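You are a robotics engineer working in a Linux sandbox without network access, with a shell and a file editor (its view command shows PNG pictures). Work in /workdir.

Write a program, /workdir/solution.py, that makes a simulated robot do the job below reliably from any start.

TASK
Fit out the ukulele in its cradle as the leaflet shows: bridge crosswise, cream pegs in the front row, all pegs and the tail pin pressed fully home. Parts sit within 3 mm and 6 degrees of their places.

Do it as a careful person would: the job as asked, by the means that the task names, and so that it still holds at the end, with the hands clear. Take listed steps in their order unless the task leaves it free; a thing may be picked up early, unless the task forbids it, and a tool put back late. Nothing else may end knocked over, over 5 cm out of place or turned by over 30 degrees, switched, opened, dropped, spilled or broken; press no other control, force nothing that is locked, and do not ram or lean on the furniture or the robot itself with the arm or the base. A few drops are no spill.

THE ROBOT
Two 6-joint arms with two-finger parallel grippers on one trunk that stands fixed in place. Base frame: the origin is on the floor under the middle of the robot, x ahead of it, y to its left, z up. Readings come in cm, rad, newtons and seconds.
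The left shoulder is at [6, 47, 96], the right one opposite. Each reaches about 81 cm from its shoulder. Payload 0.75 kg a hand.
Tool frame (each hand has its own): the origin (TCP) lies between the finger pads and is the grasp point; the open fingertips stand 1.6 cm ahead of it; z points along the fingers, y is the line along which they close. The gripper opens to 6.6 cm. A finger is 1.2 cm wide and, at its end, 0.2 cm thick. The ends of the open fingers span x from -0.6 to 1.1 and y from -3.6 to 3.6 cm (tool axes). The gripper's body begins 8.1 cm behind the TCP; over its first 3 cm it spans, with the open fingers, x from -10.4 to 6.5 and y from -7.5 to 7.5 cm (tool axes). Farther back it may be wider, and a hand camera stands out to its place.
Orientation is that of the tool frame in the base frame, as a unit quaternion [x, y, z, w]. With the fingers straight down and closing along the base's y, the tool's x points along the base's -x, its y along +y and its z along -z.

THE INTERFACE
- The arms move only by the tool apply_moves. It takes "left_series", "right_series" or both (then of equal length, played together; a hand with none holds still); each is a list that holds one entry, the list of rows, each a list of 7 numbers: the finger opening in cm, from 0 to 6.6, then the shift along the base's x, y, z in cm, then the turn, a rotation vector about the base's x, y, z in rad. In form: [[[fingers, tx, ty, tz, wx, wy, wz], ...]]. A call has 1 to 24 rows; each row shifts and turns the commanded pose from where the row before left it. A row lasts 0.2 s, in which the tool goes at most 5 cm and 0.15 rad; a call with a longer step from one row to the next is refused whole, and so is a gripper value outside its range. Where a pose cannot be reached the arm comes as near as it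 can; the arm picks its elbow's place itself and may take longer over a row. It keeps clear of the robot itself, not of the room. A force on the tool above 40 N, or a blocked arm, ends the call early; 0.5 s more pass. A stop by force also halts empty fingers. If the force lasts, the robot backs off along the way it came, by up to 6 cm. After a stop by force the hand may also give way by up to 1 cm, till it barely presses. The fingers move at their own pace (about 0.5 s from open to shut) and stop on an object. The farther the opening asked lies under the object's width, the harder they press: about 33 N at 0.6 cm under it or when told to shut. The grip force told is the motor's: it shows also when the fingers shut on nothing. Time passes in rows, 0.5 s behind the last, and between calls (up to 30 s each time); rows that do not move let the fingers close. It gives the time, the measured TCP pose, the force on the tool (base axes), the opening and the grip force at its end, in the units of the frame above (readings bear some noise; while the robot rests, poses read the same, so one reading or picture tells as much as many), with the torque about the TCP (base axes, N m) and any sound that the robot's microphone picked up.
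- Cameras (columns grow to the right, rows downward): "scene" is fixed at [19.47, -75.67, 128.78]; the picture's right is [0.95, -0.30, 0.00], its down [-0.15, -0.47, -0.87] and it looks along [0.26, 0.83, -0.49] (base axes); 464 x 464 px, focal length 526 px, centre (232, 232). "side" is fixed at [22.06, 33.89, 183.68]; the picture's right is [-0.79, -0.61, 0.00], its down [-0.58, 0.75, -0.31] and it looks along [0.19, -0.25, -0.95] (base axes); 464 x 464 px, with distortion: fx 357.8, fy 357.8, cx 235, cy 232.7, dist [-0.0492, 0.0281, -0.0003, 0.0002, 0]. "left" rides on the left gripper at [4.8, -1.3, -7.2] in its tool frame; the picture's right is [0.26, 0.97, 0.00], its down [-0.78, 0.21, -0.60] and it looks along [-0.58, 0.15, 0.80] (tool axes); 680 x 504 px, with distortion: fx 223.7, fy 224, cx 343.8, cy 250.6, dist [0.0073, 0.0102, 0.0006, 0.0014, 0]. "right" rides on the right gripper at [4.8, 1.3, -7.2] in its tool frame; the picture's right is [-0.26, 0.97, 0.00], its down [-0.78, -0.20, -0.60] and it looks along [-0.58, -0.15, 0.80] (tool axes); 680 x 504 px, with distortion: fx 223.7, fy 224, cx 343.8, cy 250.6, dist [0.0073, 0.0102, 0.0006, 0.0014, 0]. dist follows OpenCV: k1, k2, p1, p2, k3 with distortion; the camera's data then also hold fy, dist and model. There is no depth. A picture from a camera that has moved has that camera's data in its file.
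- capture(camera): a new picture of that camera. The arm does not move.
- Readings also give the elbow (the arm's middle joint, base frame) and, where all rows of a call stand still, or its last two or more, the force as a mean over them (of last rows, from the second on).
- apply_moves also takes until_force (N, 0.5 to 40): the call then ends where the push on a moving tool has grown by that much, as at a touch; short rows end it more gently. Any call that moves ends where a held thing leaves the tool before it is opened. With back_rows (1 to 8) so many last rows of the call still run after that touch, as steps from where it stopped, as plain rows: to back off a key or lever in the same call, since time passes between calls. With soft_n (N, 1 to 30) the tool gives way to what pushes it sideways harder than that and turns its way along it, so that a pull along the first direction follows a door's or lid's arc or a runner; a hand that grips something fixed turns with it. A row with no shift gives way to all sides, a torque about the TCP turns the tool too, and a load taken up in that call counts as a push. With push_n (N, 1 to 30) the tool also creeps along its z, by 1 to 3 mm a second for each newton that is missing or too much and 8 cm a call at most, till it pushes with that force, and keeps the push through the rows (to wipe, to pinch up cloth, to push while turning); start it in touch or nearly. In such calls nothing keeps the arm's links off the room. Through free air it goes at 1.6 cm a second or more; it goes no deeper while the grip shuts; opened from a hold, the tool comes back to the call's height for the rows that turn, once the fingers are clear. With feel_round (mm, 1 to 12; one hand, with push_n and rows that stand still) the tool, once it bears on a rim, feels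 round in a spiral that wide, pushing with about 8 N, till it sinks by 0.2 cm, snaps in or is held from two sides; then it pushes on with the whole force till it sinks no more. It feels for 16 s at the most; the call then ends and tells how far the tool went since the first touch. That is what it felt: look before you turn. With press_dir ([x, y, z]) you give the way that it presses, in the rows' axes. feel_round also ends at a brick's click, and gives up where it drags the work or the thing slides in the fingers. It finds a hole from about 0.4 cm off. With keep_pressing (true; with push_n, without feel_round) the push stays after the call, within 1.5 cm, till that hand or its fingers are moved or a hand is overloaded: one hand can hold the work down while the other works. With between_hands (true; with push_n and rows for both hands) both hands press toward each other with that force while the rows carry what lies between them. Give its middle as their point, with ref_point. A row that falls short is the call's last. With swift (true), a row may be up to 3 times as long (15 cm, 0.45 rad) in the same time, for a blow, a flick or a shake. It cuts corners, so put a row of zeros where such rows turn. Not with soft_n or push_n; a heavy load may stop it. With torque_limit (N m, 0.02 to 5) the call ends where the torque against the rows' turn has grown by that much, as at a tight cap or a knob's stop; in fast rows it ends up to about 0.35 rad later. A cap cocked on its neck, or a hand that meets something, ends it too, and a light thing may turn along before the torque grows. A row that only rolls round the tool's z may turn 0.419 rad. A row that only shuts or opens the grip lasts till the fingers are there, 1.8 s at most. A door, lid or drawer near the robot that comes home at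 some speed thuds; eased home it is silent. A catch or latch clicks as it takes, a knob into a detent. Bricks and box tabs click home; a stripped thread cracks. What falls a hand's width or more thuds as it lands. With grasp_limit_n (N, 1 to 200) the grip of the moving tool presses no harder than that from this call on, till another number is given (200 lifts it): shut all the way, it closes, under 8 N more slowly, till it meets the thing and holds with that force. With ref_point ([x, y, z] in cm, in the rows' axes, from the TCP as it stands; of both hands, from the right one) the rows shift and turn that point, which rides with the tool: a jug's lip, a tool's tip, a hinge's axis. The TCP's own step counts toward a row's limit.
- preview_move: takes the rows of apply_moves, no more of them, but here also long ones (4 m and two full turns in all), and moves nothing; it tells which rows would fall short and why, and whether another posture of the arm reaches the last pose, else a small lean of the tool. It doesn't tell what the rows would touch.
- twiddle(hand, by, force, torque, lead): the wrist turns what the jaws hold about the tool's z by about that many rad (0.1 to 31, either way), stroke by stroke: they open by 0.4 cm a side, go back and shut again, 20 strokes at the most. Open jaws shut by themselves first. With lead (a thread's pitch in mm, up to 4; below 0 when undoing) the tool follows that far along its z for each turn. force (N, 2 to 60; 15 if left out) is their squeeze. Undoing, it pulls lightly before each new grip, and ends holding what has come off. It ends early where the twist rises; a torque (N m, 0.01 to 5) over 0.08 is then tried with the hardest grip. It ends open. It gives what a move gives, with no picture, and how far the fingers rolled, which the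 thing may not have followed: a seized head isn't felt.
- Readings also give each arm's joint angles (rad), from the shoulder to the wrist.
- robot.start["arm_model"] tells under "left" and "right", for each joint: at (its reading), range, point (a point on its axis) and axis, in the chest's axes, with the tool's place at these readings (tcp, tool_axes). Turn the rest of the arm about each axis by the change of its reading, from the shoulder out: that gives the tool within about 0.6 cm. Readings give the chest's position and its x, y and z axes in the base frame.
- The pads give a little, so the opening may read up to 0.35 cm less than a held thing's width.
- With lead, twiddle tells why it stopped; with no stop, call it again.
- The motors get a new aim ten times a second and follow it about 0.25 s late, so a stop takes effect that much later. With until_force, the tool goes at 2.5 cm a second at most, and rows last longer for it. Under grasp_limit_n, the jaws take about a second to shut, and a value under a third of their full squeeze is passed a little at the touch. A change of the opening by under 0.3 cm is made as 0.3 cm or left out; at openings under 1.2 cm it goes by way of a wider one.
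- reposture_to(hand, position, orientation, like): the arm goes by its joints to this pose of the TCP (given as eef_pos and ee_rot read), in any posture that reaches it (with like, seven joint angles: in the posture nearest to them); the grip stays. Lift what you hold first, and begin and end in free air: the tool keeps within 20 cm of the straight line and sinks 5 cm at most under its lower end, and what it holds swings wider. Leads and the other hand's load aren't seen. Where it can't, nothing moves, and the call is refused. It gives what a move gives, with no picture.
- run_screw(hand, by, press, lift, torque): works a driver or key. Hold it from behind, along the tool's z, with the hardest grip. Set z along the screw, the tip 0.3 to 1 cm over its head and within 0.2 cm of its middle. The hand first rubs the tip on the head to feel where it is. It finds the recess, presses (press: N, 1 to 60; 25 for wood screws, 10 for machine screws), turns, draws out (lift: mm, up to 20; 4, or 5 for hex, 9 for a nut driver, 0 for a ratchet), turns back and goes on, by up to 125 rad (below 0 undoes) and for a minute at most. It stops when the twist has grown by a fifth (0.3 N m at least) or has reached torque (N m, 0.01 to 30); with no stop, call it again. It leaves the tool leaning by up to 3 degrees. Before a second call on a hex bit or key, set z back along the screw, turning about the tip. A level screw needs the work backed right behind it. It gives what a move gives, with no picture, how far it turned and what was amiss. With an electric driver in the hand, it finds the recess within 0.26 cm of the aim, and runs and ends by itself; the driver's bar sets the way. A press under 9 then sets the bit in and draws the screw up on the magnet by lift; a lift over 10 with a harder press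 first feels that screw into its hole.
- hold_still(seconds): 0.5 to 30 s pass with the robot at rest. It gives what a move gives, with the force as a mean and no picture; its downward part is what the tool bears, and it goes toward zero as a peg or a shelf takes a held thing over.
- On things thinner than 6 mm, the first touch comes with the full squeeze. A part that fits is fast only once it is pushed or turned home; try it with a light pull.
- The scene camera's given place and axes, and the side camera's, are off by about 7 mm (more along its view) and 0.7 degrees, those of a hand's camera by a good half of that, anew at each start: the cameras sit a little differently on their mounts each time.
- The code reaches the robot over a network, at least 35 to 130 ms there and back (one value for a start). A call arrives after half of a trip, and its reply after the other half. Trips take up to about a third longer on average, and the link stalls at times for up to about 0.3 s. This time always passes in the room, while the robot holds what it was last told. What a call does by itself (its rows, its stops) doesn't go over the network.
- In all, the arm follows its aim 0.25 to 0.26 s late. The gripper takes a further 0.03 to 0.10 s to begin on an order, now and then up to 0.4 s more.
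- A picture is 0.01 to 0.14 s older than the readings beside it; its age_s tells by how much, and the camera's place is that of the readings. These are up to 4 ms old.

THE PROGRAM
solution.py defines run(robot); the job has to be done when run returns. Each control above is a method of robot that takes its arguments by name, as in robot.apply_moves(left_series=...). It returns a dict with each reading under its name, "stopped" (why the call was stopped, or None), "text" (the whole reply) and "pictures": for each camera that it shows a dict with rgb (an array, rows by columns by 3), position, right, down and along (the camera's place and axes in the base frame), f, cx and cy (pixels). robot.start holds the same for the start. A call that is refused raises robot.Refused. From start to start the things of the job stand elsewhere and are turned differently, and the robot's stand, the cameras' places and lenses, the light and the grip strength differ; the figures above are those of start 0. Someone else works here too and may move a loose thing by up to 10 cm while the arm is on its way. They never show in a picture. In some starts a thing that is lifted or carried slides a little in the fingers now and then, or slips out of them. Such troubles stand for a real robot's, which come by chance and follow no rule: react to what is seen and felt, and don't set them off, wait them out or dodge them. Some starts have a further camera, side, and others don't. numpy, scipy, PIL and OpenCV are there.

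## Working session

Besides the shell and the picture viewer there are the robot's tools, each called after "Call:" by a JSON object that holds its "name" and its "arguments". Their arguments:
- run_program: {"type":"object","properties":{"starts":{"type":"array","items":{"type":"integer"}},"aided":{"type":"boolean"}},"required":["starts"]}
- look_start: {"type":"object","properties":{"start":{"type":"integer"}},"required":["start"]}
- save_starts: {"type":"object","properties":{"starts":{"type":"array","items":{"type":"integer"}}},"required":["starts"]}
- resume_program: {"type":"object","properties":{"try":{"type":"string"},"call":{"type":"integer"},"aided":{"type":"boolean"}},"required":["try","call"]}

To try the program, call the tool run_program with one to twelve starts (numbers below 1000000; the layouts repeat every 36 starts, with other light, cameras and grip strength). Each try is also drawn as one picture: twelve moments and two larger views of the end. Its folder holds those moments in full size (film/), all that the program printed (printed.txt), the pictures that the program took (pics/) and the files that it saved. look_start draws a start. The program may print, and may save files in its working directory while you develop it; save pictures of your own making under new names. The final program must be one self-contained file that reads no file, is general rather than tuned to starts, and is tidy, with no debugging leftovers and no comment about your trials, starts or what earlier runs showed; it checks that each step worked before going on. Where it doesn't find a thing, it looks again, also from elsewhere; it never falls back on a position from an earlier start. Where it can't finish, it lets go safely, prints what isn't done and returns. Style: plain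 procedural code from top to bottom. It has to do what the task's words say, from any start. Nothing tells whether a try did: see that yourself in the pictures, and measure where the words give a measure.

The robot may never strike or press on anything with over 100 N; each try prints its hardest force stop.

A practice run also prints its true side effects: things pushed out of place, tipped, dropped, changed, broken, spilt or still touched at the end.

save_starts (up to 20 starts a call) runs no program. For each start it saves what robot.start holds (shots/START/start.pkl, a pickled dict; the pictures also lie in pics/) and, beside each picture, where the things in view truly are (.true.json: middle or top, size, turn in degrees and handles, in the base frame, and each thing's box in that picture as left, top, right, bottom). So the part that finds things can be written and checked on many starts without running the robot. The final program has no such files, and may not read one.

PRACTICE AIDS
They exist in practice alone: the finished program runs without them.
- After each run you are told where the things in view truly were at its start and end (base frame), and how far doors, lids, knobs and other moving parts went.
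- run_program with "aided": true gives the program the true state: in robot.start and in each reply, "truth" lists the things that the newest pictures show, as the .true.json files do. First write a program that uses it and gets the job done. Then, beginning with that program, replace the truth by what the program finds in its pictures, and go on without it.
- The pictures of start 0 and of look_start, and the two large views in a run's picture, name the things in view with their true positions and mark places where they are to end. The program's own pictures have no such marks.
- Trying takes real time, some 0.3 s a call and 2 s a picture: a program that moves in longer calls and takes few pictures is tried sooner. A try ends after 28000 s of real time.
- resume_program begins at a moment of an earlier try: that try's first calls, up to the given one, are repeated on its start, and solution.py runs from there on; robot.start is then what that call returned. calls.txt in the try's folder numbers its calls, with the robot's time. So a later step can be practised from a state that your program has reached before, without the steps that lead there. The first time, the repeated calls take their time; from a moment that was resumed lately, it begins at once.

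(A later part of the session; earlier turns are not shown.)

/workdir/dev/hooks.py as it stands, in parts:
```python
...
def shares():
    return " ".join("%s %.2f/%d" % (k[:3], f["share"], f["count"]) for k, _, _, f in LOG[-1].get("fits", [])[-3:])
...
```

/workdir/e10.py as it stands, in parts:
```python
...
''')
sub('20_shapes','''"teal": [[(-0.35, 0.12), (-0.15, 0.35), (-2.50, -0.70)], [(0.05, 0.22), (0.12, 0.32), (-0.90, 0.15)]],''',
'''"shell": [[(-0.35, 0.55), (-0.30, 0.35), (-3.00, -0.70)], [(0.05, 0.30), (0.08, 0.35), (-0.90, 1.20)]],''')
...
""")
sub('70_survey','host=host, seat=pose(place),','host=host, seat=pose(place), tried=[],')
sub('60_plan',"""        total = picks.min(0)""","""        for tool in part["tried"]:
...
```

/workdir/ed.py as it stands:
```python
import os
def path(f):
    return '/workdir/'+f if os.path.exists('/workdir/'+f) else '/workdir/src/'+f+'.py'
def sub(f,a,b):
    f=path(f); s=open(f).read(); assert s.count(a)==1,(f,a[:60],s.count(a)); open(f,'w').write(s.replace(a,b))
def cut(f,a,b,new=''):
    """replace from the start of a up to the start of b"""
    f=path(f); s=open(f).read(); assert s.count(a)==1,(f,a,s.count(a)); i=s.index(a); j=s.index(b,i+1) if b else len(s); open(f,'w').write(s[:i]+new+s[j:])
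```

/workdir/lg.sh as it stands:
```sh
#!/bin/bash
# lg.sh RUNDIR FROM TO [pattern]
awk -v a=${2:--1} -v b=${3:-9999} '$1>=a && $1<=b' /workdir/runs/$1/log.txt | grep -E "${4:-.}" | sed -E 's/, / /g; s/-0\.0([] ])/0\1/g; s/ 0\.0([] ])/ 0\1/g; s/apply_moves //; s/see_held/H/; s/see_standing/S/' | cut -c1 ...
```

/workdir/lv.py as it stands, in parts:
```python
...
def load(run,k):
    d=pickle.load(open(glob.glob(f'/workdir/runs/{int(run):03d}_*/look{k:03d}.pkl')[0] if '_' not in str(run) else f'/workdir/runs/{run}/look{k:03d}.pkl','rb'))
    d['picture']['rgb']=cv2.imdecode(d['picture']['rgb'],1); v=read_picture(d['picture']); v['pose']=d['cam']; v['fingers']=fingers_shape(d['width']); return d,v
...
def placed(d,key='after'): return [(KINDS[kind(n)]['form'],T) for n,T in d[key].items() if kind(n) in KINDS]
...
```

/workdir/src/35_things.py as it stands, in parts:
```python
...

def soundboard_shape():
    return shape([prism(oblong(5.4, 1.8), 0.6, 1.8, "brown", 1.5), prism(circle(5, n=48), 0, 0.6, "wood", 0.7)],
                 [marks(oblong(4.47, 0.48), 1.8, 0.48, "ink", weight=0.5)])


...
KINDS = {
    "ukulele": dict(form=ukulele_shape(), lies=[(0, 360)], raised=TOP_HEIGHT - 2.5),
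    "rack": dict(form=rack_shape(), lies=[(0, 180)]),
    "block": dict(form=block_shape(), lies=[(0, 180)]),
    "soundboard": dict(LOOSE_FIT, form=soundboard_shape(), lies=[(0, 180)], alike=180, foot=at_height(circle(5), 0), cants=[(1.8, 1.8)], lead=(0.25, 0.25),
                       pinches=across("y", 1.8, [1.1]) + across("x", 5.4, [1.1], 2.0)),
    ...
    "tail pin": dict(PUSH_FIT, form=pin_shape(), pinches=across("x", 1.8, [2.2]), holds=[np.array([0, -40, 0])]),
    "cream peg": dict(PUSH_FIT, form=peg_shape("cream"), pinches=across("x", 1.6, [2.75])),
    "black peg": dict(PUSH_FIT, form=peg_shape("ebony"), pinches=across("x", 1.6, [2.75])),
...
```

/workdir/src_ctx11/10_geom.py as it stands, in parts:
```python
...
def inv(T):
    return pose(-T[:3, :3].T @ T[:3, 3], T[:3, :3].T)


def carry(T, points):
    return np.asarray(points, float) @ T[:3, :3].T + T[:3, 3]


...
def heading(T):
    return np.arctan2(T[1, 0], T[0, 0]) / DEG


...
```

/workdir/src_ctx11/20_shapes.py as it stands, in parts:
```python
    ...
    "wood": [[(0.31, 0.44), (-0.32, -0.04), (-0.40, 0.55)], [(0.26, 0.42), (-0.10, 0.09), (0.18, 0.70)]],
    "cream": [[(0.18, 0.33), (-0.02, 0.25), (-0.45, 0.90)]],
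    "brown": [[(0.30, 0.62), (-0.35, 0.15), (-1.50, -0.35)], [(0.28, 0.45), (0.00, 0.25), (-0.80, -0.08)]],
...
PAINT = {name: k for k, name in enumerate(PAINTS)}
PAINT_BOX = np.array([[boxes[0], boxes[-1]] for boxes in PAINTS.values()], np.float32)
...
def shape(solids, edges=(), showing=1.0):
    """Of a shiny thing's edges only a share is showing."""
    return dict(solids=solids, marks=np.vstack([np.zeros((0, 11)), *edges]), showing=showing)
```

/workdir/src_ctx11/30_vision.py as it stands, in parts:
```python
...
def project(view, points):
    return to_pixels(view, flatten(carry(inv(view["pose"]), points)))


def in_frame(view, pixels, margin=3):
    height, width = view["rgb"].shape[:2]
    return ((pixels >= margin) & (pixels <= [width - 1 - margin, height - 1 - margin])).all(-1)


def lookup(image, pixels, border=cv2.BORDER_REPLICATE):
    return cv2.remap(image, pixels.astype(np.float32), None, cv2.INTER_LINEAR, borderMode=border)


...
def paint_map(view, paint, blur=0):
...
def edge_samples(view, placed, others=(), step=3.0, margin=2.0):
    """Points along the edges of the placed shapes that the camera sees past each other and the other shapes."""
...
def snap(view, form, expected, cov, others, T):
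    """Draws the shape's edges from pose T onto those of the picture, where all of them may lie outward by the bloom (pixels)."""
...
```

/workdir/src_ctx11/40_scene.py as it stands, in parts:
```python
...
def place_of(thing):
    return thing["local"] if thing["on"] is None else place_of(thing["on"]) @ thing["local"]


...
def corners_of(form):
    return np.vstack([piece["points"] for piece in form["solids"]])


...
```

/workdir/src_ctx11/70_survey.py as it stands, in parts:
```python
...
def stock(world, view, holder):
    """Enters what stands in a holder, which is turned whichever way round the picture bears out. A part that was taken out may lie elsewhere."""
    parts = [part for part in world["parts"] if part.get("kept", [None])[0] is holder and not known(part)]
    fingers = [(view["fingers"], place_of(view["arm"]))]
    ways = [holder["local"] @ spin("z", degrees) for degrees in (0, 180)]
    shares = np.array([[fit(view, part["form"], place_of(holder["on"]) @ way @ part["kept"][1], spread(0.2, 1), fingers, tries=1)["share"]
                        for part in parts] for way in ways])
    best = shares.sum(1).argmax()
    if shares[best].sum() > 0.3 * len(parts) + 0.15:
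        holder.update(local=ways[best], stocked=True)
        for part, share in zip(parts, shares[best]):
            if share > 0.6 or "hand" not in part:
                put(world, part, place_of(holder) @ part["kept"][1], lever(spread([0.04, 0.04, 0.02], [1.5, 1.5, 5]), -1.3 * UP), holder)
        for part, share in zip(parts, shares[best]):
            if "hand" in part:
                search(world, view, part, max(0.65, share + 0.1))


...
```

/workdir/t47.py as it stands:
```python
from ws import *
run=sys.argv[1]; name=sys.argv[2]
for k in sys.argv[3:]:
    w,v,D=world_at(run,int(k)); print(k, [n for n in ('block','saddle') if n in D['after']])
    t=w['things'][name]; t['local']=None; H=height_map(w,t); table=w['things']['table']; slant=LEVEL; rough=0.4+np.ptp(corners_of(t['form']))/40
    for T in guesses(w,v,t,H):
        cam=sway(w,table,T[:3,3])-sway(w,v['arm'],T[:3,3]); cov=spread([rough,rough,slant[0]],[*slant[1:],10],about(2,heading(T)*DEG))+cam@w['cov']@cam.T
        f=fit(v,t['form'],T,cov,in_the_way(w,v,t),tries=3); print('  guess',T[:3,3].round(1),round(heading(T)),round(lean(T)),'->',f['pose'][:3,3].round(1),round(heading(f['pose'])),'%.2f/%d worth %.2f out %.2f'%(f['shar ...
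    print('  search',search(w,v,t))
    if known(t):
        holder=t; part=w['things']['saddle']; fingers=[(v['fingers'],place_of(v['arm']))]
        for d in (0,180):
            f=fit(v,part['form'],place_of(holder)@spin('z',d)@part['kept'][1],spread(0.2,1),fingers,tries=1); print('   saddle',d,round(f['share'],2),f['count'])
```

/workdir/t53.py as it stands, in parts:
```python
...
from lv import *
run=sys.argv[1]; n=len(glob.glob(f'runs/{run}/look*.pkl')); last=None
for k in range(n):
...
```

View /workdir/v/a.png

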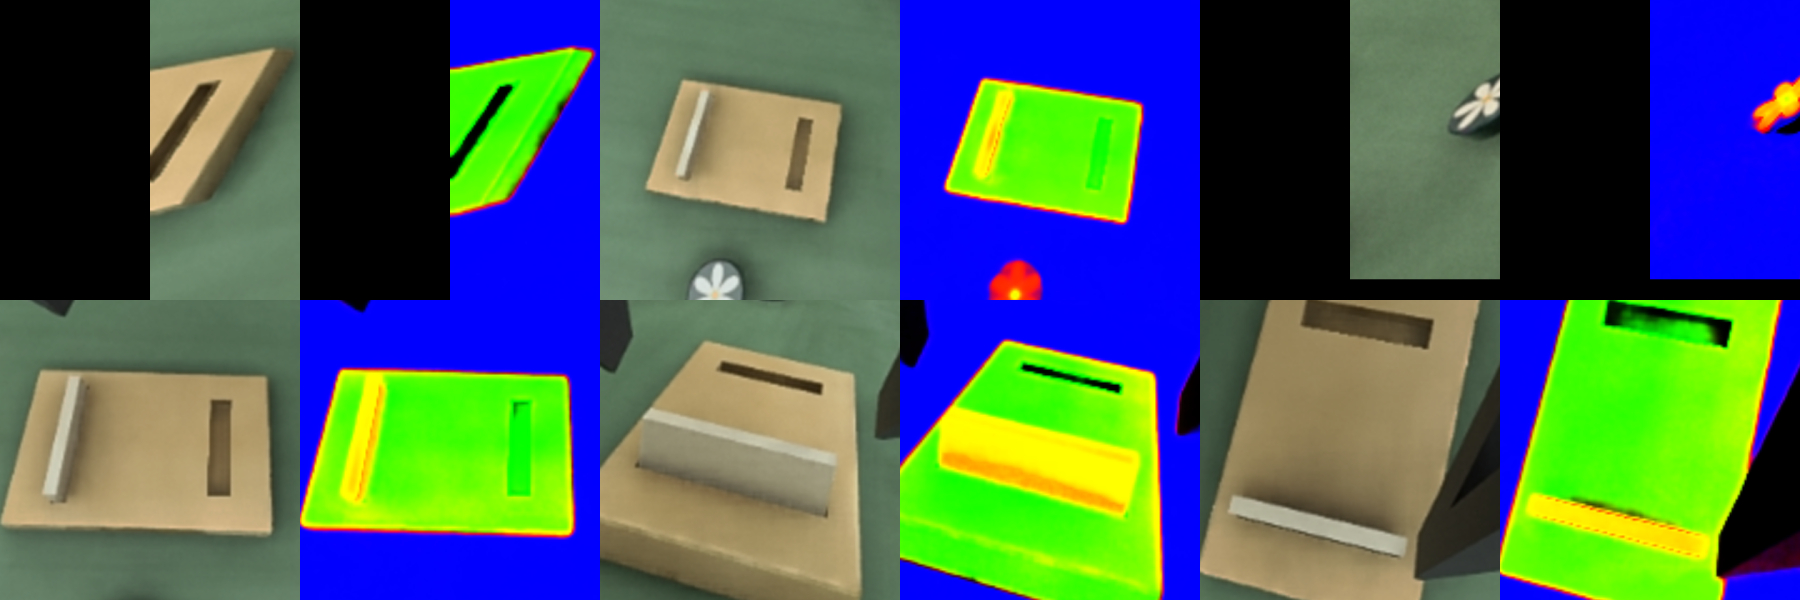

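```bash
cd /workdir && ls runs; cat > t56.py <<'EOF'
"""inner hues of cream parts and of wood, per run"""
from lv import *
out={}
for run in sys.argv[1:]:
    n=len(glob.glob(f'runs/{run}/look*.pkl')); H={'saddle':[],'cream peg':[],'block':[],'soundboard':[],'rack':[]}
    for k in range(n):
        D=pickle.load(open(f'runs/{run}/look{k:03d}.pkl','rb')); fs={}
        for kd,T,c,f in D['fits']:
            if kd in H and f['share']>0.85 and f['count']>28: fs[kd]=f
        fs={kd:f for kd,f in fs.items() if len(H[kd])<14}
        if not fs: continue
        d,v=load(run,k); paint_map(v,0)
        for kd,f in fs.items():
            others=[(v['fingers'],d['after'][d['hand']])]+[(fo,T) for fo,T in placed(d) if np.linalg.norm(T[:3,3]-f['pose'][:3,3])>0.5]
            s=edge_samples(v,[(shape(KINDS[kd]['form']['solids']),f['pose'])],others); r=np.isin(s['inside'],[PAINT['cream'],PAINT['wood']])
            if r.sum()>5: H[kd].append(lookup(v['maps']['hue'],(s['pixels']-2.2*s['outward'])[r][None])[0])
    out[run]={k:np.vstack(h) for k,h in H.items() if h}
    print(run[4:],'|'.join('%s %s %s'%(k[:3],np.percentile(h[:,0],[10,50,90]).round(2),np.percentile(h[:,1],[10,50,90]).round(2)) for k,h in out[run].items() if k in('saddle','cream peg','block','soundboard')).replace('  ',' ').replace('0.','.'),flush=True)
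pickle.dump(out,open('/tmp/cw.pkl','wb'))
EOF
python3 t56.py $(cd runs; ls -d 031_* 027_*)
```

```text
003_start0
004_start0
005_start3
006_start15
007_start3
008_start3
009_start3
010_start0
010_start12
010_start26
010_start31
011_start12
012_start15
013_start15
014_start12
015_start12
016_start0
016_start3
017_start0
017_start15
017_start29
017_start3
018_start0
018_start29
018_start5
018_start8
019_start1
019_start10
019_start11
019_start2
019_start4
019_start6
019_start7
019_start9
020_start0
020_start15
020_start3
020_start5
021_start13
021_start14
021_start16
021_start17
021_start18
021_start19
021_start23
021_start27
022_start20
022_start21
022_start22
022_start24
022_start25
022_start32
022_start33
022_start36
022_start37
022_start38
023_start20
024_start36
025_start36
026_start36
027_start28
027_start30
027_start44
027_start49
027_start51
027_start52
027_start59
027_start67
027_start72
027_start73
031_start100
031_start104
031_start107
031_start109
031_start115
031_start116
031_start130
031_start135
031_start142
031_start153
032_start109
033_start116
034_start116
start28 sad [.26 .27 .33] [-.02 .07 .1 ]|cre [.26 .28 .33] [.01 .07 .1 ]|blo [.31 .36 .39] [-.17 -.1 -.07]|sou [.29 .37 .4 ] [-.14 -.1 -.07]
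start30 sad [.27 .3 .39] [-.09 .07 .1 ]|cre [.24 .27 .32] [-.  .07 .1 ]|blo [.01 .02 .05] [-.02 -.01 .02]|sou [-.01 .33 .39] [-.11 -.09 -.01]
start44 cre [.25 .27 .31] [.04 .09 .12]|blo [.22 .33 .39] [-.1 -.06 -.04]|sou [.32 .35 .39] [-.14 -.09 -.05]
start49 cre [.24 .27 .32] [.03 .08 .11]|blo [.23 .3 .32] [-.12 -.1 -.07]|sou [.21 .33 .38] [-.12 -.09 -.04]
start51 sad [.26 .27 .33] [-.  .09 .11]|cre [.26 .29 .34] [-.01 .07 .1 ]|sou [.17 .36 .4 ] [-.14 -.09 -.03]
start52 sad [.25 .26 .3 ] [.03 .09 .11]|cre [.26 .28 .31] [.02 .07 .11]|blo [.  .32 .38] [-.12 -.08 -.02]|sou [.04 .36 .39] [-.15 -.1 -.03]
start59 sad [.25 .27 .3 ] [.03 .09 .11]|cre [.24 .27 .32] [.02 .07 .1 ]|blo [.05 .31 .39] [-.11 -.07 -. ]|sou [.24 .36 .39] [-.13 -.08 -.04]
start67 sad [.25 .26 .32] [.03 .09 .1 ]|cre [.25 .28 .32] [-.01 .06 .1 ]|blo [.14 .34 .39] [-.2 -.09 .04]|sou [.3 .37 .4 ] [-.13 -.1 -.06]
start72 sad [.25 .27 .32] [.02 .08 .1 ]|cre [.25 .28 .32] [.01 .06 .1 ]|blo [.31 .35 .37] [-.13 -.1 -.06]|sou [.  .38 .51] [-.25 -.09 -.01]
start73 sad [.25 .26 .3 ] [.04 .09 .12]|cre [.25 .28 .32] [.01 .07 .11]|blo [.02 .33 .39] [-.14 -.08 .01]|sou [-.  .36 .38] [-.14 -.1  .01]
start100 sad [.24 .27 .35] [-.05 .05 .12]|cre [.26 .28 .32] [.05 .08 .12]|blo [.29 .39 .39] [-.11 -.09 -.06]|sou [.31 .36 .4 ] [-.14 -.09 -.05]
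start104 sad [.25 .27 .28] [.07 .08 .1 ]|cre [.25 .29 .34] [-.02 .06 .12]|blo [.3 .34 .38] [-.14 -.1 -.07]|sou [.34 .37 .39] [-.16 -.13 -.08]
start107 sad [.24 .26 .29] [-.07 .08 .11]|cre [.25 .28 .33] [-.  .07 .11]|blo [.28 .35 .37] [-.14 -.11 -.06]|sou [.35 .36 .39] [-.15 -.11 -.08]
start109 sad [.25 .28 .3 ] [.06 .08 .09]|cre [.26 .29 .32] [.04 .07 .11]|blo [.09 .32 .39] [-.12 -.09 -.01]|sou [-.01 .37 .39] [-.12 -.06 -.01]
start115 sad [.26 .27 .33] [-.02 .09 .12]|cre [.22 .26 .31] [.04 .07 .11]|blo [.21 .35 .39] [-.12 -.08 -.05]|sou [.3 .36 .38] [-.13 -.09 -.05]
start116 sad [.22 .27 .36] [-.06 .1  .13]|cre [.27 .29 .34] [.04 .08 .12]|blo [.27 .34 .37] [-.12 -.08 -.05]|sou [.32 .36 .39] [-.13 -.09 -.04]
start130 sad [.24 .27 .37] [-.1 -.  .08]|cre [.26 .29 .35] [-.02 .06 .11]|sou [.31 .37 .39] [-.14 -.11 -.06]
start135 sad [.2 .26 .27] [.08 .1 .14]|cre [.25 .28 .32] [.01 .08 .11]|blo [.02 .29 .38] [-.11 -.05 .01]|sou [.32 .36 .38] [-.12 -.1 -.05]
start142 sad [.19 .25 .29] [.05 .09 .12]|cre [.23 .27 .3 ] [.05 .09 .12]|blo [.02 .04 .18] [-.07 -.01 .01]|sou [.34 .37 .39] [-.14 -.1 -.04]
start153 sad [.27 .32 .36] [-.1  .03 .08]|cre [.24 .28 .33] [.01 .07 .1 ]|sou [.01 .39 .41] [-.13 -.1  .01]
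```

```bash
cd /workdir && cat t35.py; cat > t57.py <<'EOF'
"""old against new cream box on logged fits"""
from lv import *
old=PAINT_BOX.copy(); new=old.copy(); new[PAINT['cream'],:,0,1]=0.31; new[PAINT['cream'],:,1,0]=0.04
R={}
for run in sys.argv[1:]:
    n=len(glob.glob(f'runs/{run}/look*.pkl'))
    for k in range(0,n,2):
        D=pickle.load(open(f'runs/{run}/look{k:03d}.pkl','rb')); fs={kd:(T,c,f) for kd,T,c,f in D['fits'] if kd in('saddle','cream peg') and f['share']>0.45}
        if not fs: continue
        d,v=load(run,k)
        for kd,(T,c,f) in fs.items():
            others=[(v['fingers'],d['after'][d['hand']])]+[(fo,X) for fo,X in placed(d) if np.linalg.norm(X[:3,3]-f['pose'][:3,3])>0.45 or fo is not KINDS[kd]['form']]
            r=[]
            for b in (old,new):
                PAINT_BOX[:]=b; g=snap(v,KINDS[kd]['form'],T,c,others,f['pose']); r+=[g['share'],g['count']]
            R.setdefault(kd,[]).append((run,k,*r))
for kd,r in R.items():
    a=np.array([x[2:] for x in r]); print(kd,len(a),a.mean(0).round(2),np.percentile(a[:,2]-a[:,0],[1,5,25,50,75,95]).round(2))
    print([(x[0][9:],x[1],round(x[2],2),round(x[4],2)) for x in r if x[4]<x[2]-0.2][:30])
EOF
python3 t57.py $(cd runs; ls -d 031_*) 2>&1 | sed 's/np.float64//g'
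```

```text
from ws import *
if sys.argv[1]=='ghost':
    for run,name,ks in (('021_start19','nut',(48,52,54,55,70,73,80,82,83)),('021_start14','medallion 1',(75,76,79,82)),('021_start19','medallion 1',(128,129,130,131,132))):
        for k in ks:
            w,v,D=world_at(run,k,drop=(name,)); w['begun']=True; t=w['things'][name]; t['hand']=v['arm']
            r=search(w,v,t); print(run,k,r,*((place_of(t)[:3,3].round(2),round(lean(place_of(t))),in_seat(t),'%.2f'%sighting(w,v,t)['share']) if r else ()))
else:
    for run in sys.argv[2:]:
        for k in range(8):
            D,_=load(run,k); new=[n for n in D['after'] if n not in D['before'] and kind(n) in('soundboard','fretboard','nut','medallion','rack','block')]
            out=''
            for n in new:
                drop=[n]+[m for m in D['after'] if (n=='rack' and ('peg' in m or 'pin' in m)) or (n=='block' and m=='saddle') or (n=='medallion 1' and m=='medallion 2' and m in new)]
                w,v,D=world_at(run,k,drop=drop); t=w['things'][n]; cr=standing_out(v,t['form'],D['after'][n]); r=search(w,v,t)
                out+=' %s %s c%.2f'%(n[:3],'%.1f'%np.linalg.norm(place_of(t)[:3,3]-D['after'][n][:3,3]) if r else 'MISS',cr)
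            if out: print(run[4:],k,out)
saddle 91 [ 0.77 40.88  0.76 40.31] [-0.28 -0.12  0.    0.    0.02  0.07]
[('107', 50, (0.98), (0.73)), ('116', 54, (0.79), (0.3))]
cream peg 252 [ 0.79 37.33  0.79 37.28] [-0.14 -0.08 -0.01  0.    0.02  0.08]
[]
```

```bash
cd /workdir && cat > /tmp/e.py <<'EOF'
from ed import *
sub('20_shapes','"cream": [[(0.18, 0.33), (-0.02, 0.25), (-0.45, 0.90)]]','"cream": [[(0.18, 0.31), (0.04, 0.25), (-0.45, 0.90)]]')
sub('70_survey','''    if shares[best].sum() > 0.3 * len(parts) + 0.15:
''','''    whole = in_frame(view, project(view, carry(place_of(holder), corners_of(holder["form"]))), -10).all()
    if shares[best].sum() > (0.3 if whole else 0.5) * len(parts) + 0.15:
''')
EOF
python3 /tmp/e.py; python3 t47.py 031_start116 block 1 2 3 44 52 2>&1 | grep -v guess; python3 - <<'EOF'
import pickle,glob
for r in sorted(glob.glob('/workdir/runs/031_*')+glob.glob('/workdir/runs/027_*')):
    o=[]
    for k in range(8):
        D=pickle.load(open(f'{r}/look{k:03d}.pkl','rb'))
        if 'saddle' in D['after'] and 'saddle' not in D['before']: o.append((k,[(round(float(f['share']),2),f['count']) for kd,T,c,f in D['fits'] if kd=='saddle']))
    print(r[-8:],o)
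EOF
```

```text
1 ['block', 'saddle']
  search False
2 ['block', 'saddle']
  search True
   saddle 0 0.62 24
   saddle 180 0.0 0
3 ['block', 'saddle']
  search True
   saddle 0 0.0 0
   saddle 180 0.37 13
44 ['block', 'saddle']
  search True
   saddle 0 0.61 33
   saddle 180 0.0 0
52 ['block', 'saddle']
  search True
   saddle 0 0.85 46
   saddle 180 0.02 1
_start28 [(1, [(0.88, 74), (0.33, 22)])]
_start30 [(1, [(0.86, 57), (0.32, 22)])]
_start44 []
_start49 []
_start51 [(4, [(0.87, 55), (0.36, 27)])]
_start52 [(2, [(0.65, 26), (0.38, 15)])]
_start59 [(2, [(0.69, 27), (0.38, 14)])]
_start67 [(4, [(0.81, 56), (0.34, 27)])]
_start72 [(2, [(0.63, 24), (0.35, 13)])]
_start73 [(2, [(0.76, 29), (0.34, 13)])]
start100 [(1, [(0.5, 39), (0.0, 0)])]
start104 [(2, [(0.51, 19), (0.03, 1)])]
start107 [(1, [(0.57, 43), (0.0, 0)])]
start109 [(2, [(0.79, 31), (0.11, 4)])]
start115 [(1, [(0.9, 74), (0.03, 2)])]
start116 [(1, [(0.0, 0), (0.5, 13)])]
start130 [(1, [(0.89, 74), (0.02, 1)])]
start135 [(1, [(0.88, 23), (0.08, 5)])]
start142 [(1, [(0.86, 66), (0.0, 0)])]
start153 [(1, [(0.95, 62), (0.31, 24)])]
```

```bash
cd /workdir && ./lg.sh 031_start100 42 80 | grep -v sink | grep -v line_up | cut -c1-140; ./lg.sh 031_start104 13 62 | grep -v sink | grep -v line_up | cut -c1-140 | sed -n '1,/=====/p;' | head -3;  ./lg.sh 031_start104 14 62 | grep -v sink | grep -v line_up | cut -c1-140 | head -44
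```

```text
42 inspect nut True proud 0.03 +0.03 +0.00 h -0.58 -0.57 r -0.5 +0.0 +0.0 uku 0.93/182 nut 0.94/30
42 fit_part ===== nut True 116 calls; now 223 t 359.6 cpu 44.62 wall 416.24
43 S True [38.7 28.36 74.55] uku 0.00/0 blo 0.82/193 sad 0.59/23
44 S True [38.73 28.37 74.55] uku 0.00/0 blo 0.78/224 sad 0.66/31
45 H -16.70 +21.27 h -2.21 -1.57 r +0.9 +8.2 +0.9 F [-4 0 -8] w 0.33 [1.28 0.02 2.29] sou 0.00/0 sad 0.46/23 sad 0.89/48
45 pick saddle True left cost 1.85 w 0.4 tilt 31.06 False
46 H -0.22 +0.18 h +5.61 +5.65 r +4.6 -0.1 -1.6 F [-13 15 1] w 0.33 [1.41 0 2.34] sou 0.22/77 sad 0.53/30 sad 0.68/40
47 H -0.00 +0.28 h +1.03 +1.30 r +6.0 +3.0 0 F [8 -10 4] w 0.33 [1.32 0.01 2.44] uku 0.26/389 sou 0.38/110 sad 0.82/45
48 H -0.20 +0.04 h +0.76 +1.05 r +6.0 +3.2 0 F [-1 3 3] w 0.33 [1.32 0.01 2.43] uku 0.25/381 sou 0.36/96 sad 0.82/45
49 H +0.49 -0.12 h +0.25 +0.51 r +5.1 +2.9 +0.0 F [-20 16 9] w 0.33 [1.33 0.01 2.41] uku 0.24/428 sou 0.39/131 sad 0.80/44
50 H -0.92 -0.22 h +0.47 +0.53 r +7.6 +0.6 +5.4 F [-24 26 2] w 0.33 [1.34 0.01 2.38] sou 0.48/93 sad 0.77/43 sad 0.85/47
51 H -0.16 +0.10 h +0.62 +0.94 r +6.2 +3.6 +0.0 F [-10 11 2] w 0.33 [1.35 0.01 2.36] sou 0.40/112 sad 0.77/43 sad 0.84/47
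52 H -0.21 +0.08 h -0.62 -0.29 r +6.6 +3.7 -0.4 F [10 -11 12] w 0.33 [1.36 0.01 2.35] sou 0.87/182 sad 0.64/18 sad 0.65/20
52 push_in 3 -0.25 +0.01 h -0.60 -0.27 r +6.5 +3.7 -0.4
52 enter ----- saddle True 51
53 inspect saddle False proud 0.2 -0.00 -0.00 h -0.40 -0.40 r 0 +0.0 0 sou 0.87/238 sad 0.06/3 sad 0.22/9
54 inspect saddle False proud 0.2 +0.00 +0.00 h -0.40 -0.40 r 0 +0.0 +0.0 sou 0.87/97 sad 0.03/1 sad 0.18/13
55 inspect saddle False proud 0.2 -0.00 -0.00 h -0.40 -0.40 r +0.0 0 0 sou 0.93/123 sad 0.00/0 sad 0.31/12
56 inspect saddle False proud 0.2 -0.00 -0.00 h -0.40 -0.40 r +0.0 +0.0 0 sou 0.86/107 sad 0.03/1 sad 0.22/15
57 inspect saddle False proud 0.2 -0.00 +0.00 h -0.40 -0.40 r +0.0 +0.0 +0.0 sou 0.82/133 sad 0.06/3 sad 0.06/3
58 inspect saddle False proud 0.2 +0.00 -0.00 h -0.40 -0.40 r 0 0 +0.0 sou 0.86/121 sad 0.03/1 sad 0.27/10
59 find saddle True [55.77 9.46 78.48] 0.32
60 S True [55.54 9.21 78.48] sad 0.80/71 sad 0.80/71 sad 0.80/72
61 S True [55.56 9.2 78.47] sad 0.00/0 sad 0.00/0 sad 0.51/40
62 H -0.31 +2.07 h +1.80 +2.08 r +0.1 +3.6 +6.3 F [0 1 -9] w 0.33 [1.08 -0.02 2.88] sou 0.92/267 sad 0.54/26 sad 0.67/31
62 pick saddle True left cost 0.58 w 0.4 tilt 31.01 False
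63 H -0.17 +0.21 h +5.33 +5.68 r +5.9 +4.1 +0.4 F [-17 18 0] w 0.33 [1.1 -0.03 2.88] sou 0.90/279 sad 0.70/33 sad 0.72/33
64 H +0.14 -0.01 h +1.44 +1.70 r +6.1 +2.8 -0.4 F [4 -4 4] w 0.33 [1.09 -0.03 2.91] sou 0.93/234 sad 0.60/28 sad 0.61/28
65 H -0.13 -0.06 h +0.75 +1.05 r +5.8 +3.4 +0.1 F [3 -2 3] w 0.33 [1.09 -0.03 2.89] sou 0.90/200 sad 0.72/34 sad 0.72/34
66 H +0.23 -0.14 h -0.04 +0.37 r +4.1 +5.0 +0.3 F [-6 4 9] w 0.33 [1.06 -0.05 2.75] sou 0.91/201 sad 0.64/27 sad 0.80/35
67 H -0.11 +0.14 h +0.74 +1.02 r +6.0 +3.1 -0.2 F [15 -16 -7] w 0.33 [1.03 -0.05 2.78] sou 0.88/195 sad 0.64/29 sad 0.65/30
68 H +0.41 -0.07 h -0.01 +0.19 r +4.7 +2.1 -0.7 F [-8 1 10] w 0.33 [1.02 -0.06 2.79] sou 0.63/153 sad 0.74/31 sad 0.78/35
69 H -0.22 +0.10 h +0.67 +1.02 r +6.0 +4.0 +0.4 F [0 0 3] w 0.33 [1.03 -0.06 2.79] sou 0.50/124 sad 0.60/27 sad 0.73/32
70 H -0.31 -0.02 h -0.74 -0.49 r +6.9 +2.7 -0.1 F [-15 11 10] w 0.33 [1.11 -0.04 2.97] sou 0.91/139 sad 0.50/12 sad 0.71/15
71 H +0.47 +0.14 h +0.82 +1.19 r +7.3 -4.4 -2.8 F [15 -18 -6] w 0.33 [0.56 -0.04 3.18] sou 0.56/133 sad 0.74/32 sad 0.74/31
72 H -0.27 +0.18 h +0.61 +0.90 r +6.0 +3.1 +0.0 F [-22 22 1] w 0.33 [0.53 -0.04 3.17] sou 0.57/126 sad 0.76/34 sad 0.76/35
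73 H +0.19 -0.01 h -0.48 -0.25 r +5.2 +2.6 +0.5 F [-14 10 8] w 0.33 [0.53 -0.04 3.17] sou 0.50/107 sad 0.64/16 sad 0.68/17
73 push_in 3 +0.11 -0.11 h -0.65 -0.42 r +5.0 +2.5 +0.3
73 enter ----- saddle True 97
74 inspect saddle True proud 0.53 +0.18 -0.02 h -0.80 -0.07 r +0.8 -9.5 +0.6 sou 0.56/148 sad 0.66/29 sad 0.79/30
75 inspect saddle True proud -0.01 -0.03 +0.01 h -0.91 -0.61 r -1.1 +3.9 +0.1 uku 0.88/703 sou 0.82/95 sad 0.92/35
75 fit_part ===== saddle True 204 calls; now 427 t 661.1 cpu 73.7 wall 780.58
77 S True [39.73 -50.69 74.46] cre 0.00/0 cre 0.77/34 tai 0.68/55
78 S True [39.72 -50.68 74.46] cre 0.00/0 cre 0.32/23 tai 0.52/49
79 H -62.19 -28.74 h -0.39 -0.37 r -0.6 +1.0 +0.0 F [-2 -2 -11] w 1.63 [0.73 -0.01 3.54] uku 0.00/0 tai 0.66/75 tai 0.68/77
79 pick tail pin True right cost 0.14 w 1.8 tilt 10.0 True
80 H -22.80 +9.91 h -1.48 -1.47 r 0 +0.4 +0.0 F [2 4 5] w 1.63 [0.73 -0.01 3.54] uku 0.21/31 tai 0.59/63 tai 0.58/64
13 inspect soundboard True proud 0.01 +0.02 -0.07 h -0.63 -0.59 r +0.1 -0.2 -0.3 uku 0.95/1011 sou 0.83/254
13 fit_part ===== soundboard True 36 calls; now 53 t 103.0 cpu 19.78 wall 122.67
14 S True [44.91 6.48 74.87] fre 0.68/194 fre 0.68/194 fre 0.65/183
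15 S True [44.91 6.47 74.87] fre 0.66/152 fre 0.66/152 fre 0.67/152
16 H -15.24 -6.74 h -1.22 -0.95 r +1.0 +0.7 +3.8 F [11 -6 -9] w 4.11 [-5.84 0.11 6.73] uku 0.38/181 fre 0.69/98 fre 0.73/101
16 pick fretboard True left cost 7.78 w 4.2 tilt 34.39 False
17 H -3.70 -3.34 h +1.98 +2.41 r +5.2 -9.6 -1.1 F [-19 9 3] w 4.11 [-5.96 0 6.63] uku 0.84/317 fre 0.51/72 fre 0.61/72
18 H -0.07 -0.41 h +1.98 +2.06 r +5.9 -8.0 -0.6 F [-25 11 2] w 4.11 [-5.98 -0.04 6.63] uku 0.87/327 fre 0.59/84 fre 0.62/85
19 H +0.89 -0.90 h +0.80 +0.89 r +5.6 -6.3 +0.0 F [-24 11 3] w 4.11 [-6.81 -0.06 7.2] uku 0.89/386 fre 0.53/76 fre 0.71/83
20 H +0.28 -0.18 h +0.99 +1.03 r +6.3 -8.1 -0.3 F [27 -12 -7] w 4.11 [-6.81 -0.06 7.24] uku 0.94/570 fre 0.68/80 fre 0.75/86
21 H +0.04 -0.24 h +0.08 +0.94 r +3.9 -11.0 -0.6 F [-6 2 5] w 4.11 [-7.19 -0.11 6.85] uku 0.97/749 fre 0.43/52 fre 0.79/126
22 H +0.14 -0.18 h +0.67 +0.71 r +6.0 -7.7 -0.3 F [-20 10 1] w 4.11 [-7.19 -0.12 6.86] uku 0.95/591 fre 0.73/118 fre 0.73/109
23 H -0.05 -0.10 h +0.00 +0.57 r +3.3 -7.9 +0.4 F [-14 8 6] w 4.11 [-7.32 -0.12 6.58] uku 0.96/730 fre 0.67/140 fre 0.79/136
24 H +0.21 -0.20 h +0.71 +0.77 r +6.0 -7.9 -0.1 F [-12 7 -3] w 4.11 [-7.33 -0.14 6.53] uku 0.96/584 fre 0.74/150 fre 0.79/133
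25 H -0.13 -0.15 h +0.07 +1.05 r +2.5 -10.0 -0.6 F [14 -7 8] w 4.11 [-7.49 -0.19 5.83] uku 0.95/696 fre 0.33/73 fre 0.67/115
26 H +0.21 -0.04 h +0.72 +0.82 r +6.0 -8.1 0 F [-6 2 -3] w 4.11 [-7.5 -0.18 5.82] uku 0.96/572 fre 0.76/139 fre 0.77/141
27 H +0.03 -0.16 h +0.06 +0.15 r +5.5 -7.4 0 F [-24 13 3] w 4.11 [-7.52 -0.16 5.79] uku 0.95/625 fre 0.66/125 fre 0.65/107
28 H +0.23 -0.16 h +0.84 +1.15 r +5.3 -8.7 0 F [-27 15 1] w 4.11 [-7.58 -0.11 5.61] uku 0.94/533 fre 0.60/96 fre 0.68/119
29 H +0.13 -0.21 h +0.08 +0.58 r +4.4 -8.9 0 F [-2 3 6] w 4.11 [-7.63 -0.11 5.49] uku 0.95/607 fre 0.60/106 fre 0.64/107
30 H +0.27 -0.05 h +0.66 +0.76 r +5.9 -7.9 +0.0 F [-28 16 0] w 4.11 [-7.64 -0.12 5.46] uku 0.95/558 fre 0.69/116 fre 0.67/113
31 H +0.26 -0.15 h +0.08 +0.58 r +4.5 -9.1 -0.2 F [14 -7 6] w 4.11 [-7.75 -0.06 5.18] uku 0.96/600 fre 0.57/103 fre 0.65/124
32 H +0.00 -0.10 h +0.74 +0.91 r +5.6 -8.2 -0.5 F [-20 10 2] w 4.11 [-7.77 -0.07 5.08] uku 0.95/567 fre 0.65/117 fre 0.65/122
33 H +0.09 +0.03 h +0.08 +0.33 r +5.0 -7.8 +0.4 F [14 -6 9] w 4.11 [-7.79 -0.07 5.02] uku 0.94/614 fre 0.63/115 fre 0.64/135
34 H +0.34 -0.22 h +0.79 +0.86 r +6.2 -8.1 +0.0 F [-27 16 1] w 4.11 [-7.78 -0.08 5.0] uku 0.95/517 fre 0.67/124 fre 0.65/123
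35 H -0.12 -0.16 h -0.05 +1.83 r +1.9 -15.8 -0.6 F [-25 14 6] w 4.11 [-7.98 0 3.82] uku 0.95/602 fre 0.28/72 fre 0.60/281
35 enter ----- fretboard False 128
36 H -15.61 -6.34 h -1.34 -1.27 r -0.8 +1.4 +3.4 F [4 -3 4] w 4.11 [-7.72 -0.04 3.63] uku 0.70/282 fre 0.54/274 fre 0.70/364
37 H -15.39 -6.68 h -2.99 -2.95 r +0.8 -0.6 +3.2 F [4 -2 5] w 4.11 [-7.72 -0.03 3.65] uku 0.40/133 fre 0.65/346 fre 0.64/293
38 set_down True [44.91 6.47 74.87] [44.68 6.73 74.86] 0.58 uku 0.73/365 fre 0.75/346 fre 0.75/346
39 S True [44.68 6.72 74.88] uku 0.52/228 fre 0.73/249 fre 0.73/249
40 S True [44.68 6.72 74.87] fre 0.66/157 fre 0.00/0 fre 0.64/144
41 H -15.97 -6.74 h -1.01 -0.95 r -0.5 +0.2 +3.4 F [12 -6 -9] w 4.11 [-5.75 0.1 6.5] uku 0.49/168 fre 0.74/112 fre 0.74/111
41 pick fretboard True left cost 8.87 w 4.2 tilt 34.38 False
42 H -3.30 -3.22 h +2.17 +2.29 r +6.1 -8.3 -0.2 F [-21 10 1] w 4.11 [-5.74 0.11 6.5] uku 0.92/321 fre 0.54/83 fre 0.59/79
43 H +0.03 -0.33 h +2.30 +2.42 r +5.8 -8.0 -0.5 F [-27 13 0] w 4.11 [-5.74 0.11 6.51] uku 0.86/324 fre 0.57/87 fre 0.63/83
44 H +0.18 -0.06 h +1.00 +1.06 r +4.6 -6.0 +0.2 F [31 -14 -6] w 4.11 [-5.81 0.14 6.44] uku 0.83/323 fre 0.51/78 fre 0.59/123
45 H +0.14 -0.23 h +0.77 +0.82 r +6.3 -7.5 -0.6 F [0 -1 4] w 4.11 [-5.8 0.12 6.44] uku 0.87/340 fre 0.48/105 fre 0.57/121
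46 H +0.02 -0.00 h -0.39 -0.39 r +5.5 -6.8 +0.3 F [-15 7 5] w 4.11 [-5.83 0.12 6.41] uku 0.96/598 fre 0.59/132 fre 0.59/127
46 push_in 4 -0.02 +0.08 h -0.49 -0.48 r +5.6 -6.9 +0.4
46 enter ----- fretboard True 15
47 inspect fretboard True proud 0.21 -0.01 -0.03 h -0.71 -0.69 r +0.1 -0.2 +0.1 uku 0.93/289 fre 0.63/311 fre 0.64/311
47 fit_part ===== fretboard True 191 calls; now 244 t 352.7 cpu 60.0 wall 439.36
49 S True [47.2 25.27 74.05] nut 0.64/7 nut 0.64/7 nut 0.67/45
50 S True [47.2 25.27 74.05] nut 0.70/7 nut 0.70/7 nut 0.66/48
51 H -14.01 +34.15 h -0.84 -0.83 r -0.4 -0.2 +82.6 F [0 0 -7] w 0.68 [0.83 0.02 2.69] uku 0.88/304 nut 0.71/35 nut 0.73/35
51 pick nut True left cost 5.46 w 0.8 tilt 15.0 True
```

```bash
cd /workdir && rm -f v/a.png; python3 lv.py 031_start100 46 47 49 52 69 72 full n=3; python3 - <<'EOF'
import pickle
for k in (46,47,48,49,50,51,52,69,70,72):
    D=pickle.load(open(f'/workdir/runs/031_start100/look{k:03d}.pkl','rb')); print(k,[(kd[:3],round(float(f['share']),2),f['count']) for kd,T,c,f in D['fits']])
EOF
```

```text
46 [('uku', 0.48, 321), ('uku', 0.49, 328), ('sou', 0.22, 77), ('sad', 0.53, 30), ('sad', 0.68, 40)]
47 [('uku', 0.31, 419), ('uku', 0.26, 389), ('sou', 0.38, 110), ('sad', 0.82, 45)]
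48 [('uku', 0.32, 411), ('uku', 0.25, 381), ('sou', 0.36, 96), ('sad', 0.82, 45)]
49 [('uku', 0.31, 403), ('uku', 0.24, 428), ('sou', 0.39, 131), ('sad', 0.8, 44)]
50 [('uku', 0.31, 432), ('uku', 0.95, 1051), ('sou', 0.48, 93), ('sad', 0.77, 43), ('sad', 0.85, 47)]
51 [('uku', 0.96, 1057), ('sou', 0.4, 112), ('sad', 0.77, 43), ('sad', 0.84, 47)]
52 [('uku', 0.96, 1115), ('sou', 0.87, 182), ('sad', 0.64, 18), ('sad', 0.65, 20)]
69 [('uku', 0.96, 1026), ('sou', 0.5, 124), ('sad', 0.6, 27), ('sad', 0.73, 32)]
70 [('uku', 0.96, 949), ('sou', 0.91, 139), ('sad', 0.5, 12), ('sad', 0.71, 15)]
72 [('uku', 0.95, 961), ('sou', 0.57, 126), ('sad', 0.76, 34), ('sad', 0.76, 35)]
```

View /workdir/v/a.png

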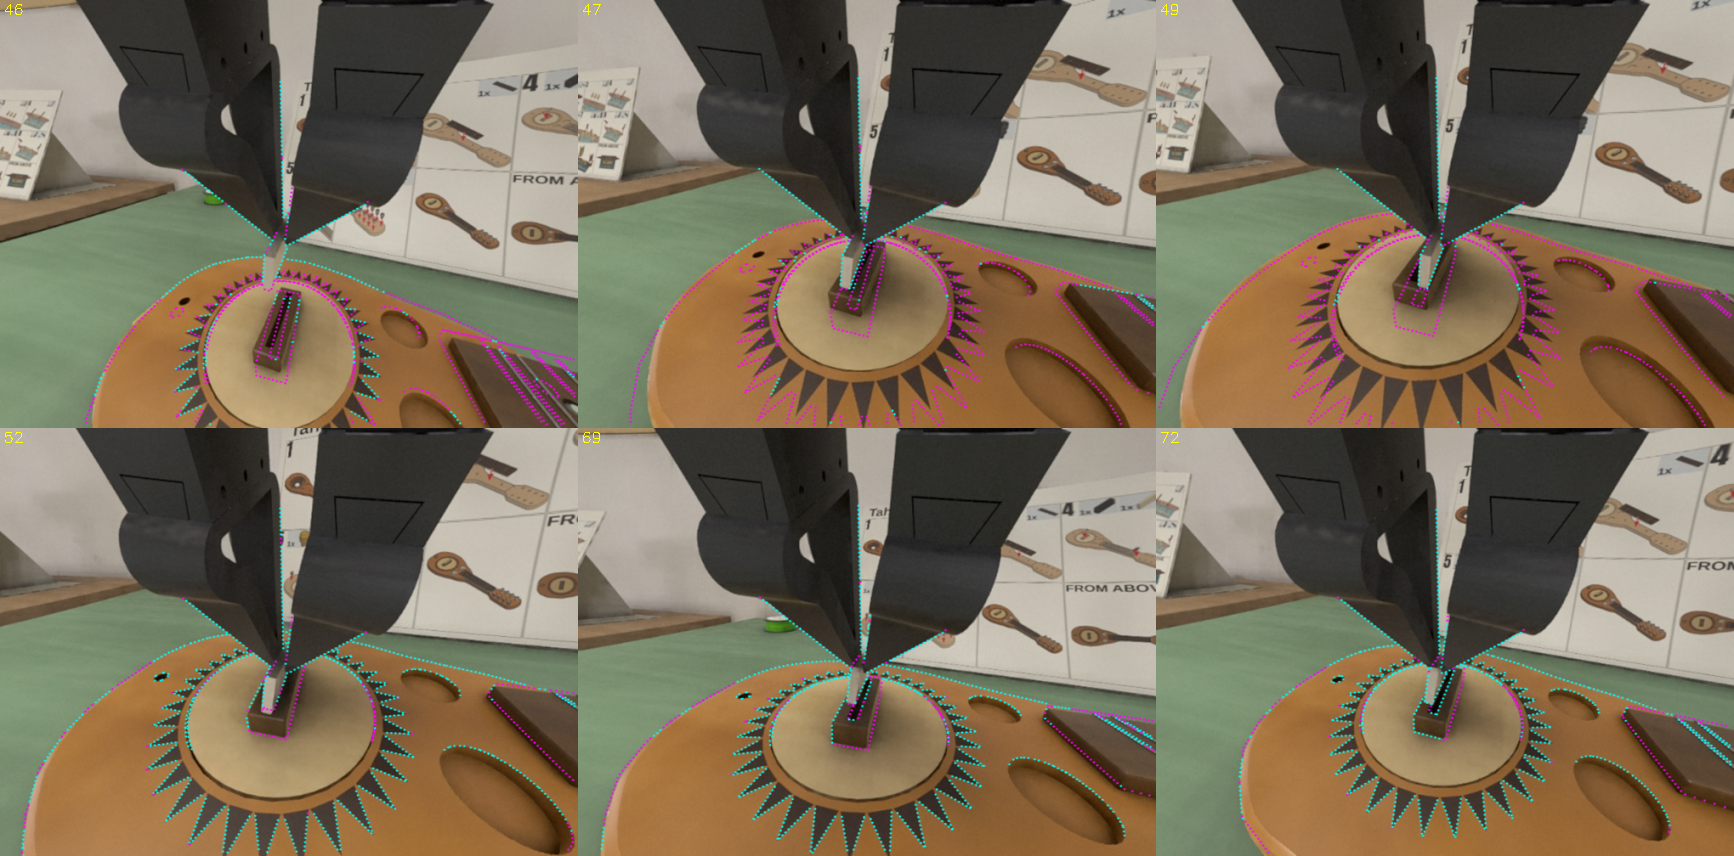

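```bash
cd /workdir && cat > t58.py <<'EOF'
"""poor ukulele / soundboard fits near the ukulele"""
from lv import *
for run in sys.argv[1:]:
    n=len(glob.glob(f'runs/{run}/look*.pkl')); a=[]; b=[]; yaw=[]
    for k in range(n):
        D=pickle.load(open(f'runs/{run}/look{k:03d}.pkl','rb'))
        f=[f for kd,T,c,f in D['fits'] if kd=='ukulele']
        if f:
            g=max(f,key=merit)
            if g['share']<0.6 and g['count']/max(g['share'],0.01)>400 and k>5: a.append('%d:%.2f/%d'%(k,g['share'],g['count']))
        f=[f for kd,T,c,f in D['fits'] if kd=='soundboard']
        if f and k>14:
            g=max(f,key=merit)
            if g['share']<0.7 and g['count']/max(g['share'],0.01)>150: b.append('%d:%.2f'%(k,g['share']))
    A=D['after']; print(run[4:],'U',' '.join(a),'| S',' '.join(b),'| yaw %.1f'%((heading(inv(A['ukulele'])@A['soundboard'])+90)%180-90))
EOF
python3 t58.py $(cd runs; ls -d 022_* 027_* 031_*)
```

```text
start20 U  | S 59:0.66 | yaw 1.5
start21 U 34:0.39/389 | S 34:0.63 61:0.11 62:0.53 | yaw -0.2
start22 U  | S  | yaw 0.2
start24 U  | S 37:0.55 38:0.50 40:0.58 41:0.57 43:0.37 | yaw 0.1
start25 U 81:0.25/281 | S  | yaw 0.9
start32 U  | S 75:0.45 76:0.66 77:0.63 | yaw 0.6
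start33 U  | S 48:0.66 | yaw 0.3
start36 U  | S 52:0.62 | yaw -0.1
start37 U  | S 53:0.65 54:0.56 | yaw 0.6
start38 U 55:0.09/40 | S  | yaw 0.1
start28 U  | S 59:0.21 60:0.37 61:0.22 62:0.23 | yaw 0.1
start30 U 9:0.32/136 10:0.28/181 11:0.44/200 12:0.20/151 13:0.16/192 76:0.26/212 | S 42:0.69 43:0.55 | yaw 0.6
start44 U  | S  | yaw 0.2
start49 U 12:0.30/272 | S  | yaw 0.9
start51 U  | S 38:0.47 | yaw -0.0
start52 U 34:0.12/66 | S  | yaw -0.7
start59 U 97:0.19/185 98:0.20/187 99:0.33/205 100:0.12/171 101:0.11/174 102:0.19/215 103:0.19/214 104:0.21/238 | S 44:0.19 45:0.19 46:0.21 49:0.27 50:0.26 53:0.28 54:0.25 57:0.36 58:0.28 59:0.21 60:0.18 61:0.13 62:0.25 63:0.15 64:0.09 65:0.30 | yaw 0.2
start67 U 53:0.37/392 54:0.15/281 55:0.18/279 81:0.33/230 | S 44:0.65 | yaw 1.5
start72 U  | S 59:0.53 60:0.53 | yaw -0.4
start73 U 78:0.38/249 | S 65:0.67 | yaw 0.9
start100 U 46:0.49/328 47:0.31/419 48:0.32/411 49:0.31/403 114:0.55/275 | S 46:0.22 47:0.38 48:0.36 49:0.39 50:0.48 51:0.40 68:0.63 69:0.50 71:0.56 72:0.57 73:0.50 74:0.56 | yaw 0.2
start104 U 14:0.41/170 16:0.38/181 | S  | yaw -0.1
start107 U  | S  | yaw 1.6
start109 U 59:0.22/172 | S 46:0.53 47:0.66 | yaw 2.8
start115 U 75:0.28/118 | S  | yaw -0.2
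start116 U  | S  | yaw 0.3
start130 U  | S 48:0.48 49:0.52 | yaw 0.1
start135 U  | S  | yaw 0.1
start142 U  | S 59:0.70 | yaw 0.3
start153 U  | S  | yaw 0.3
```

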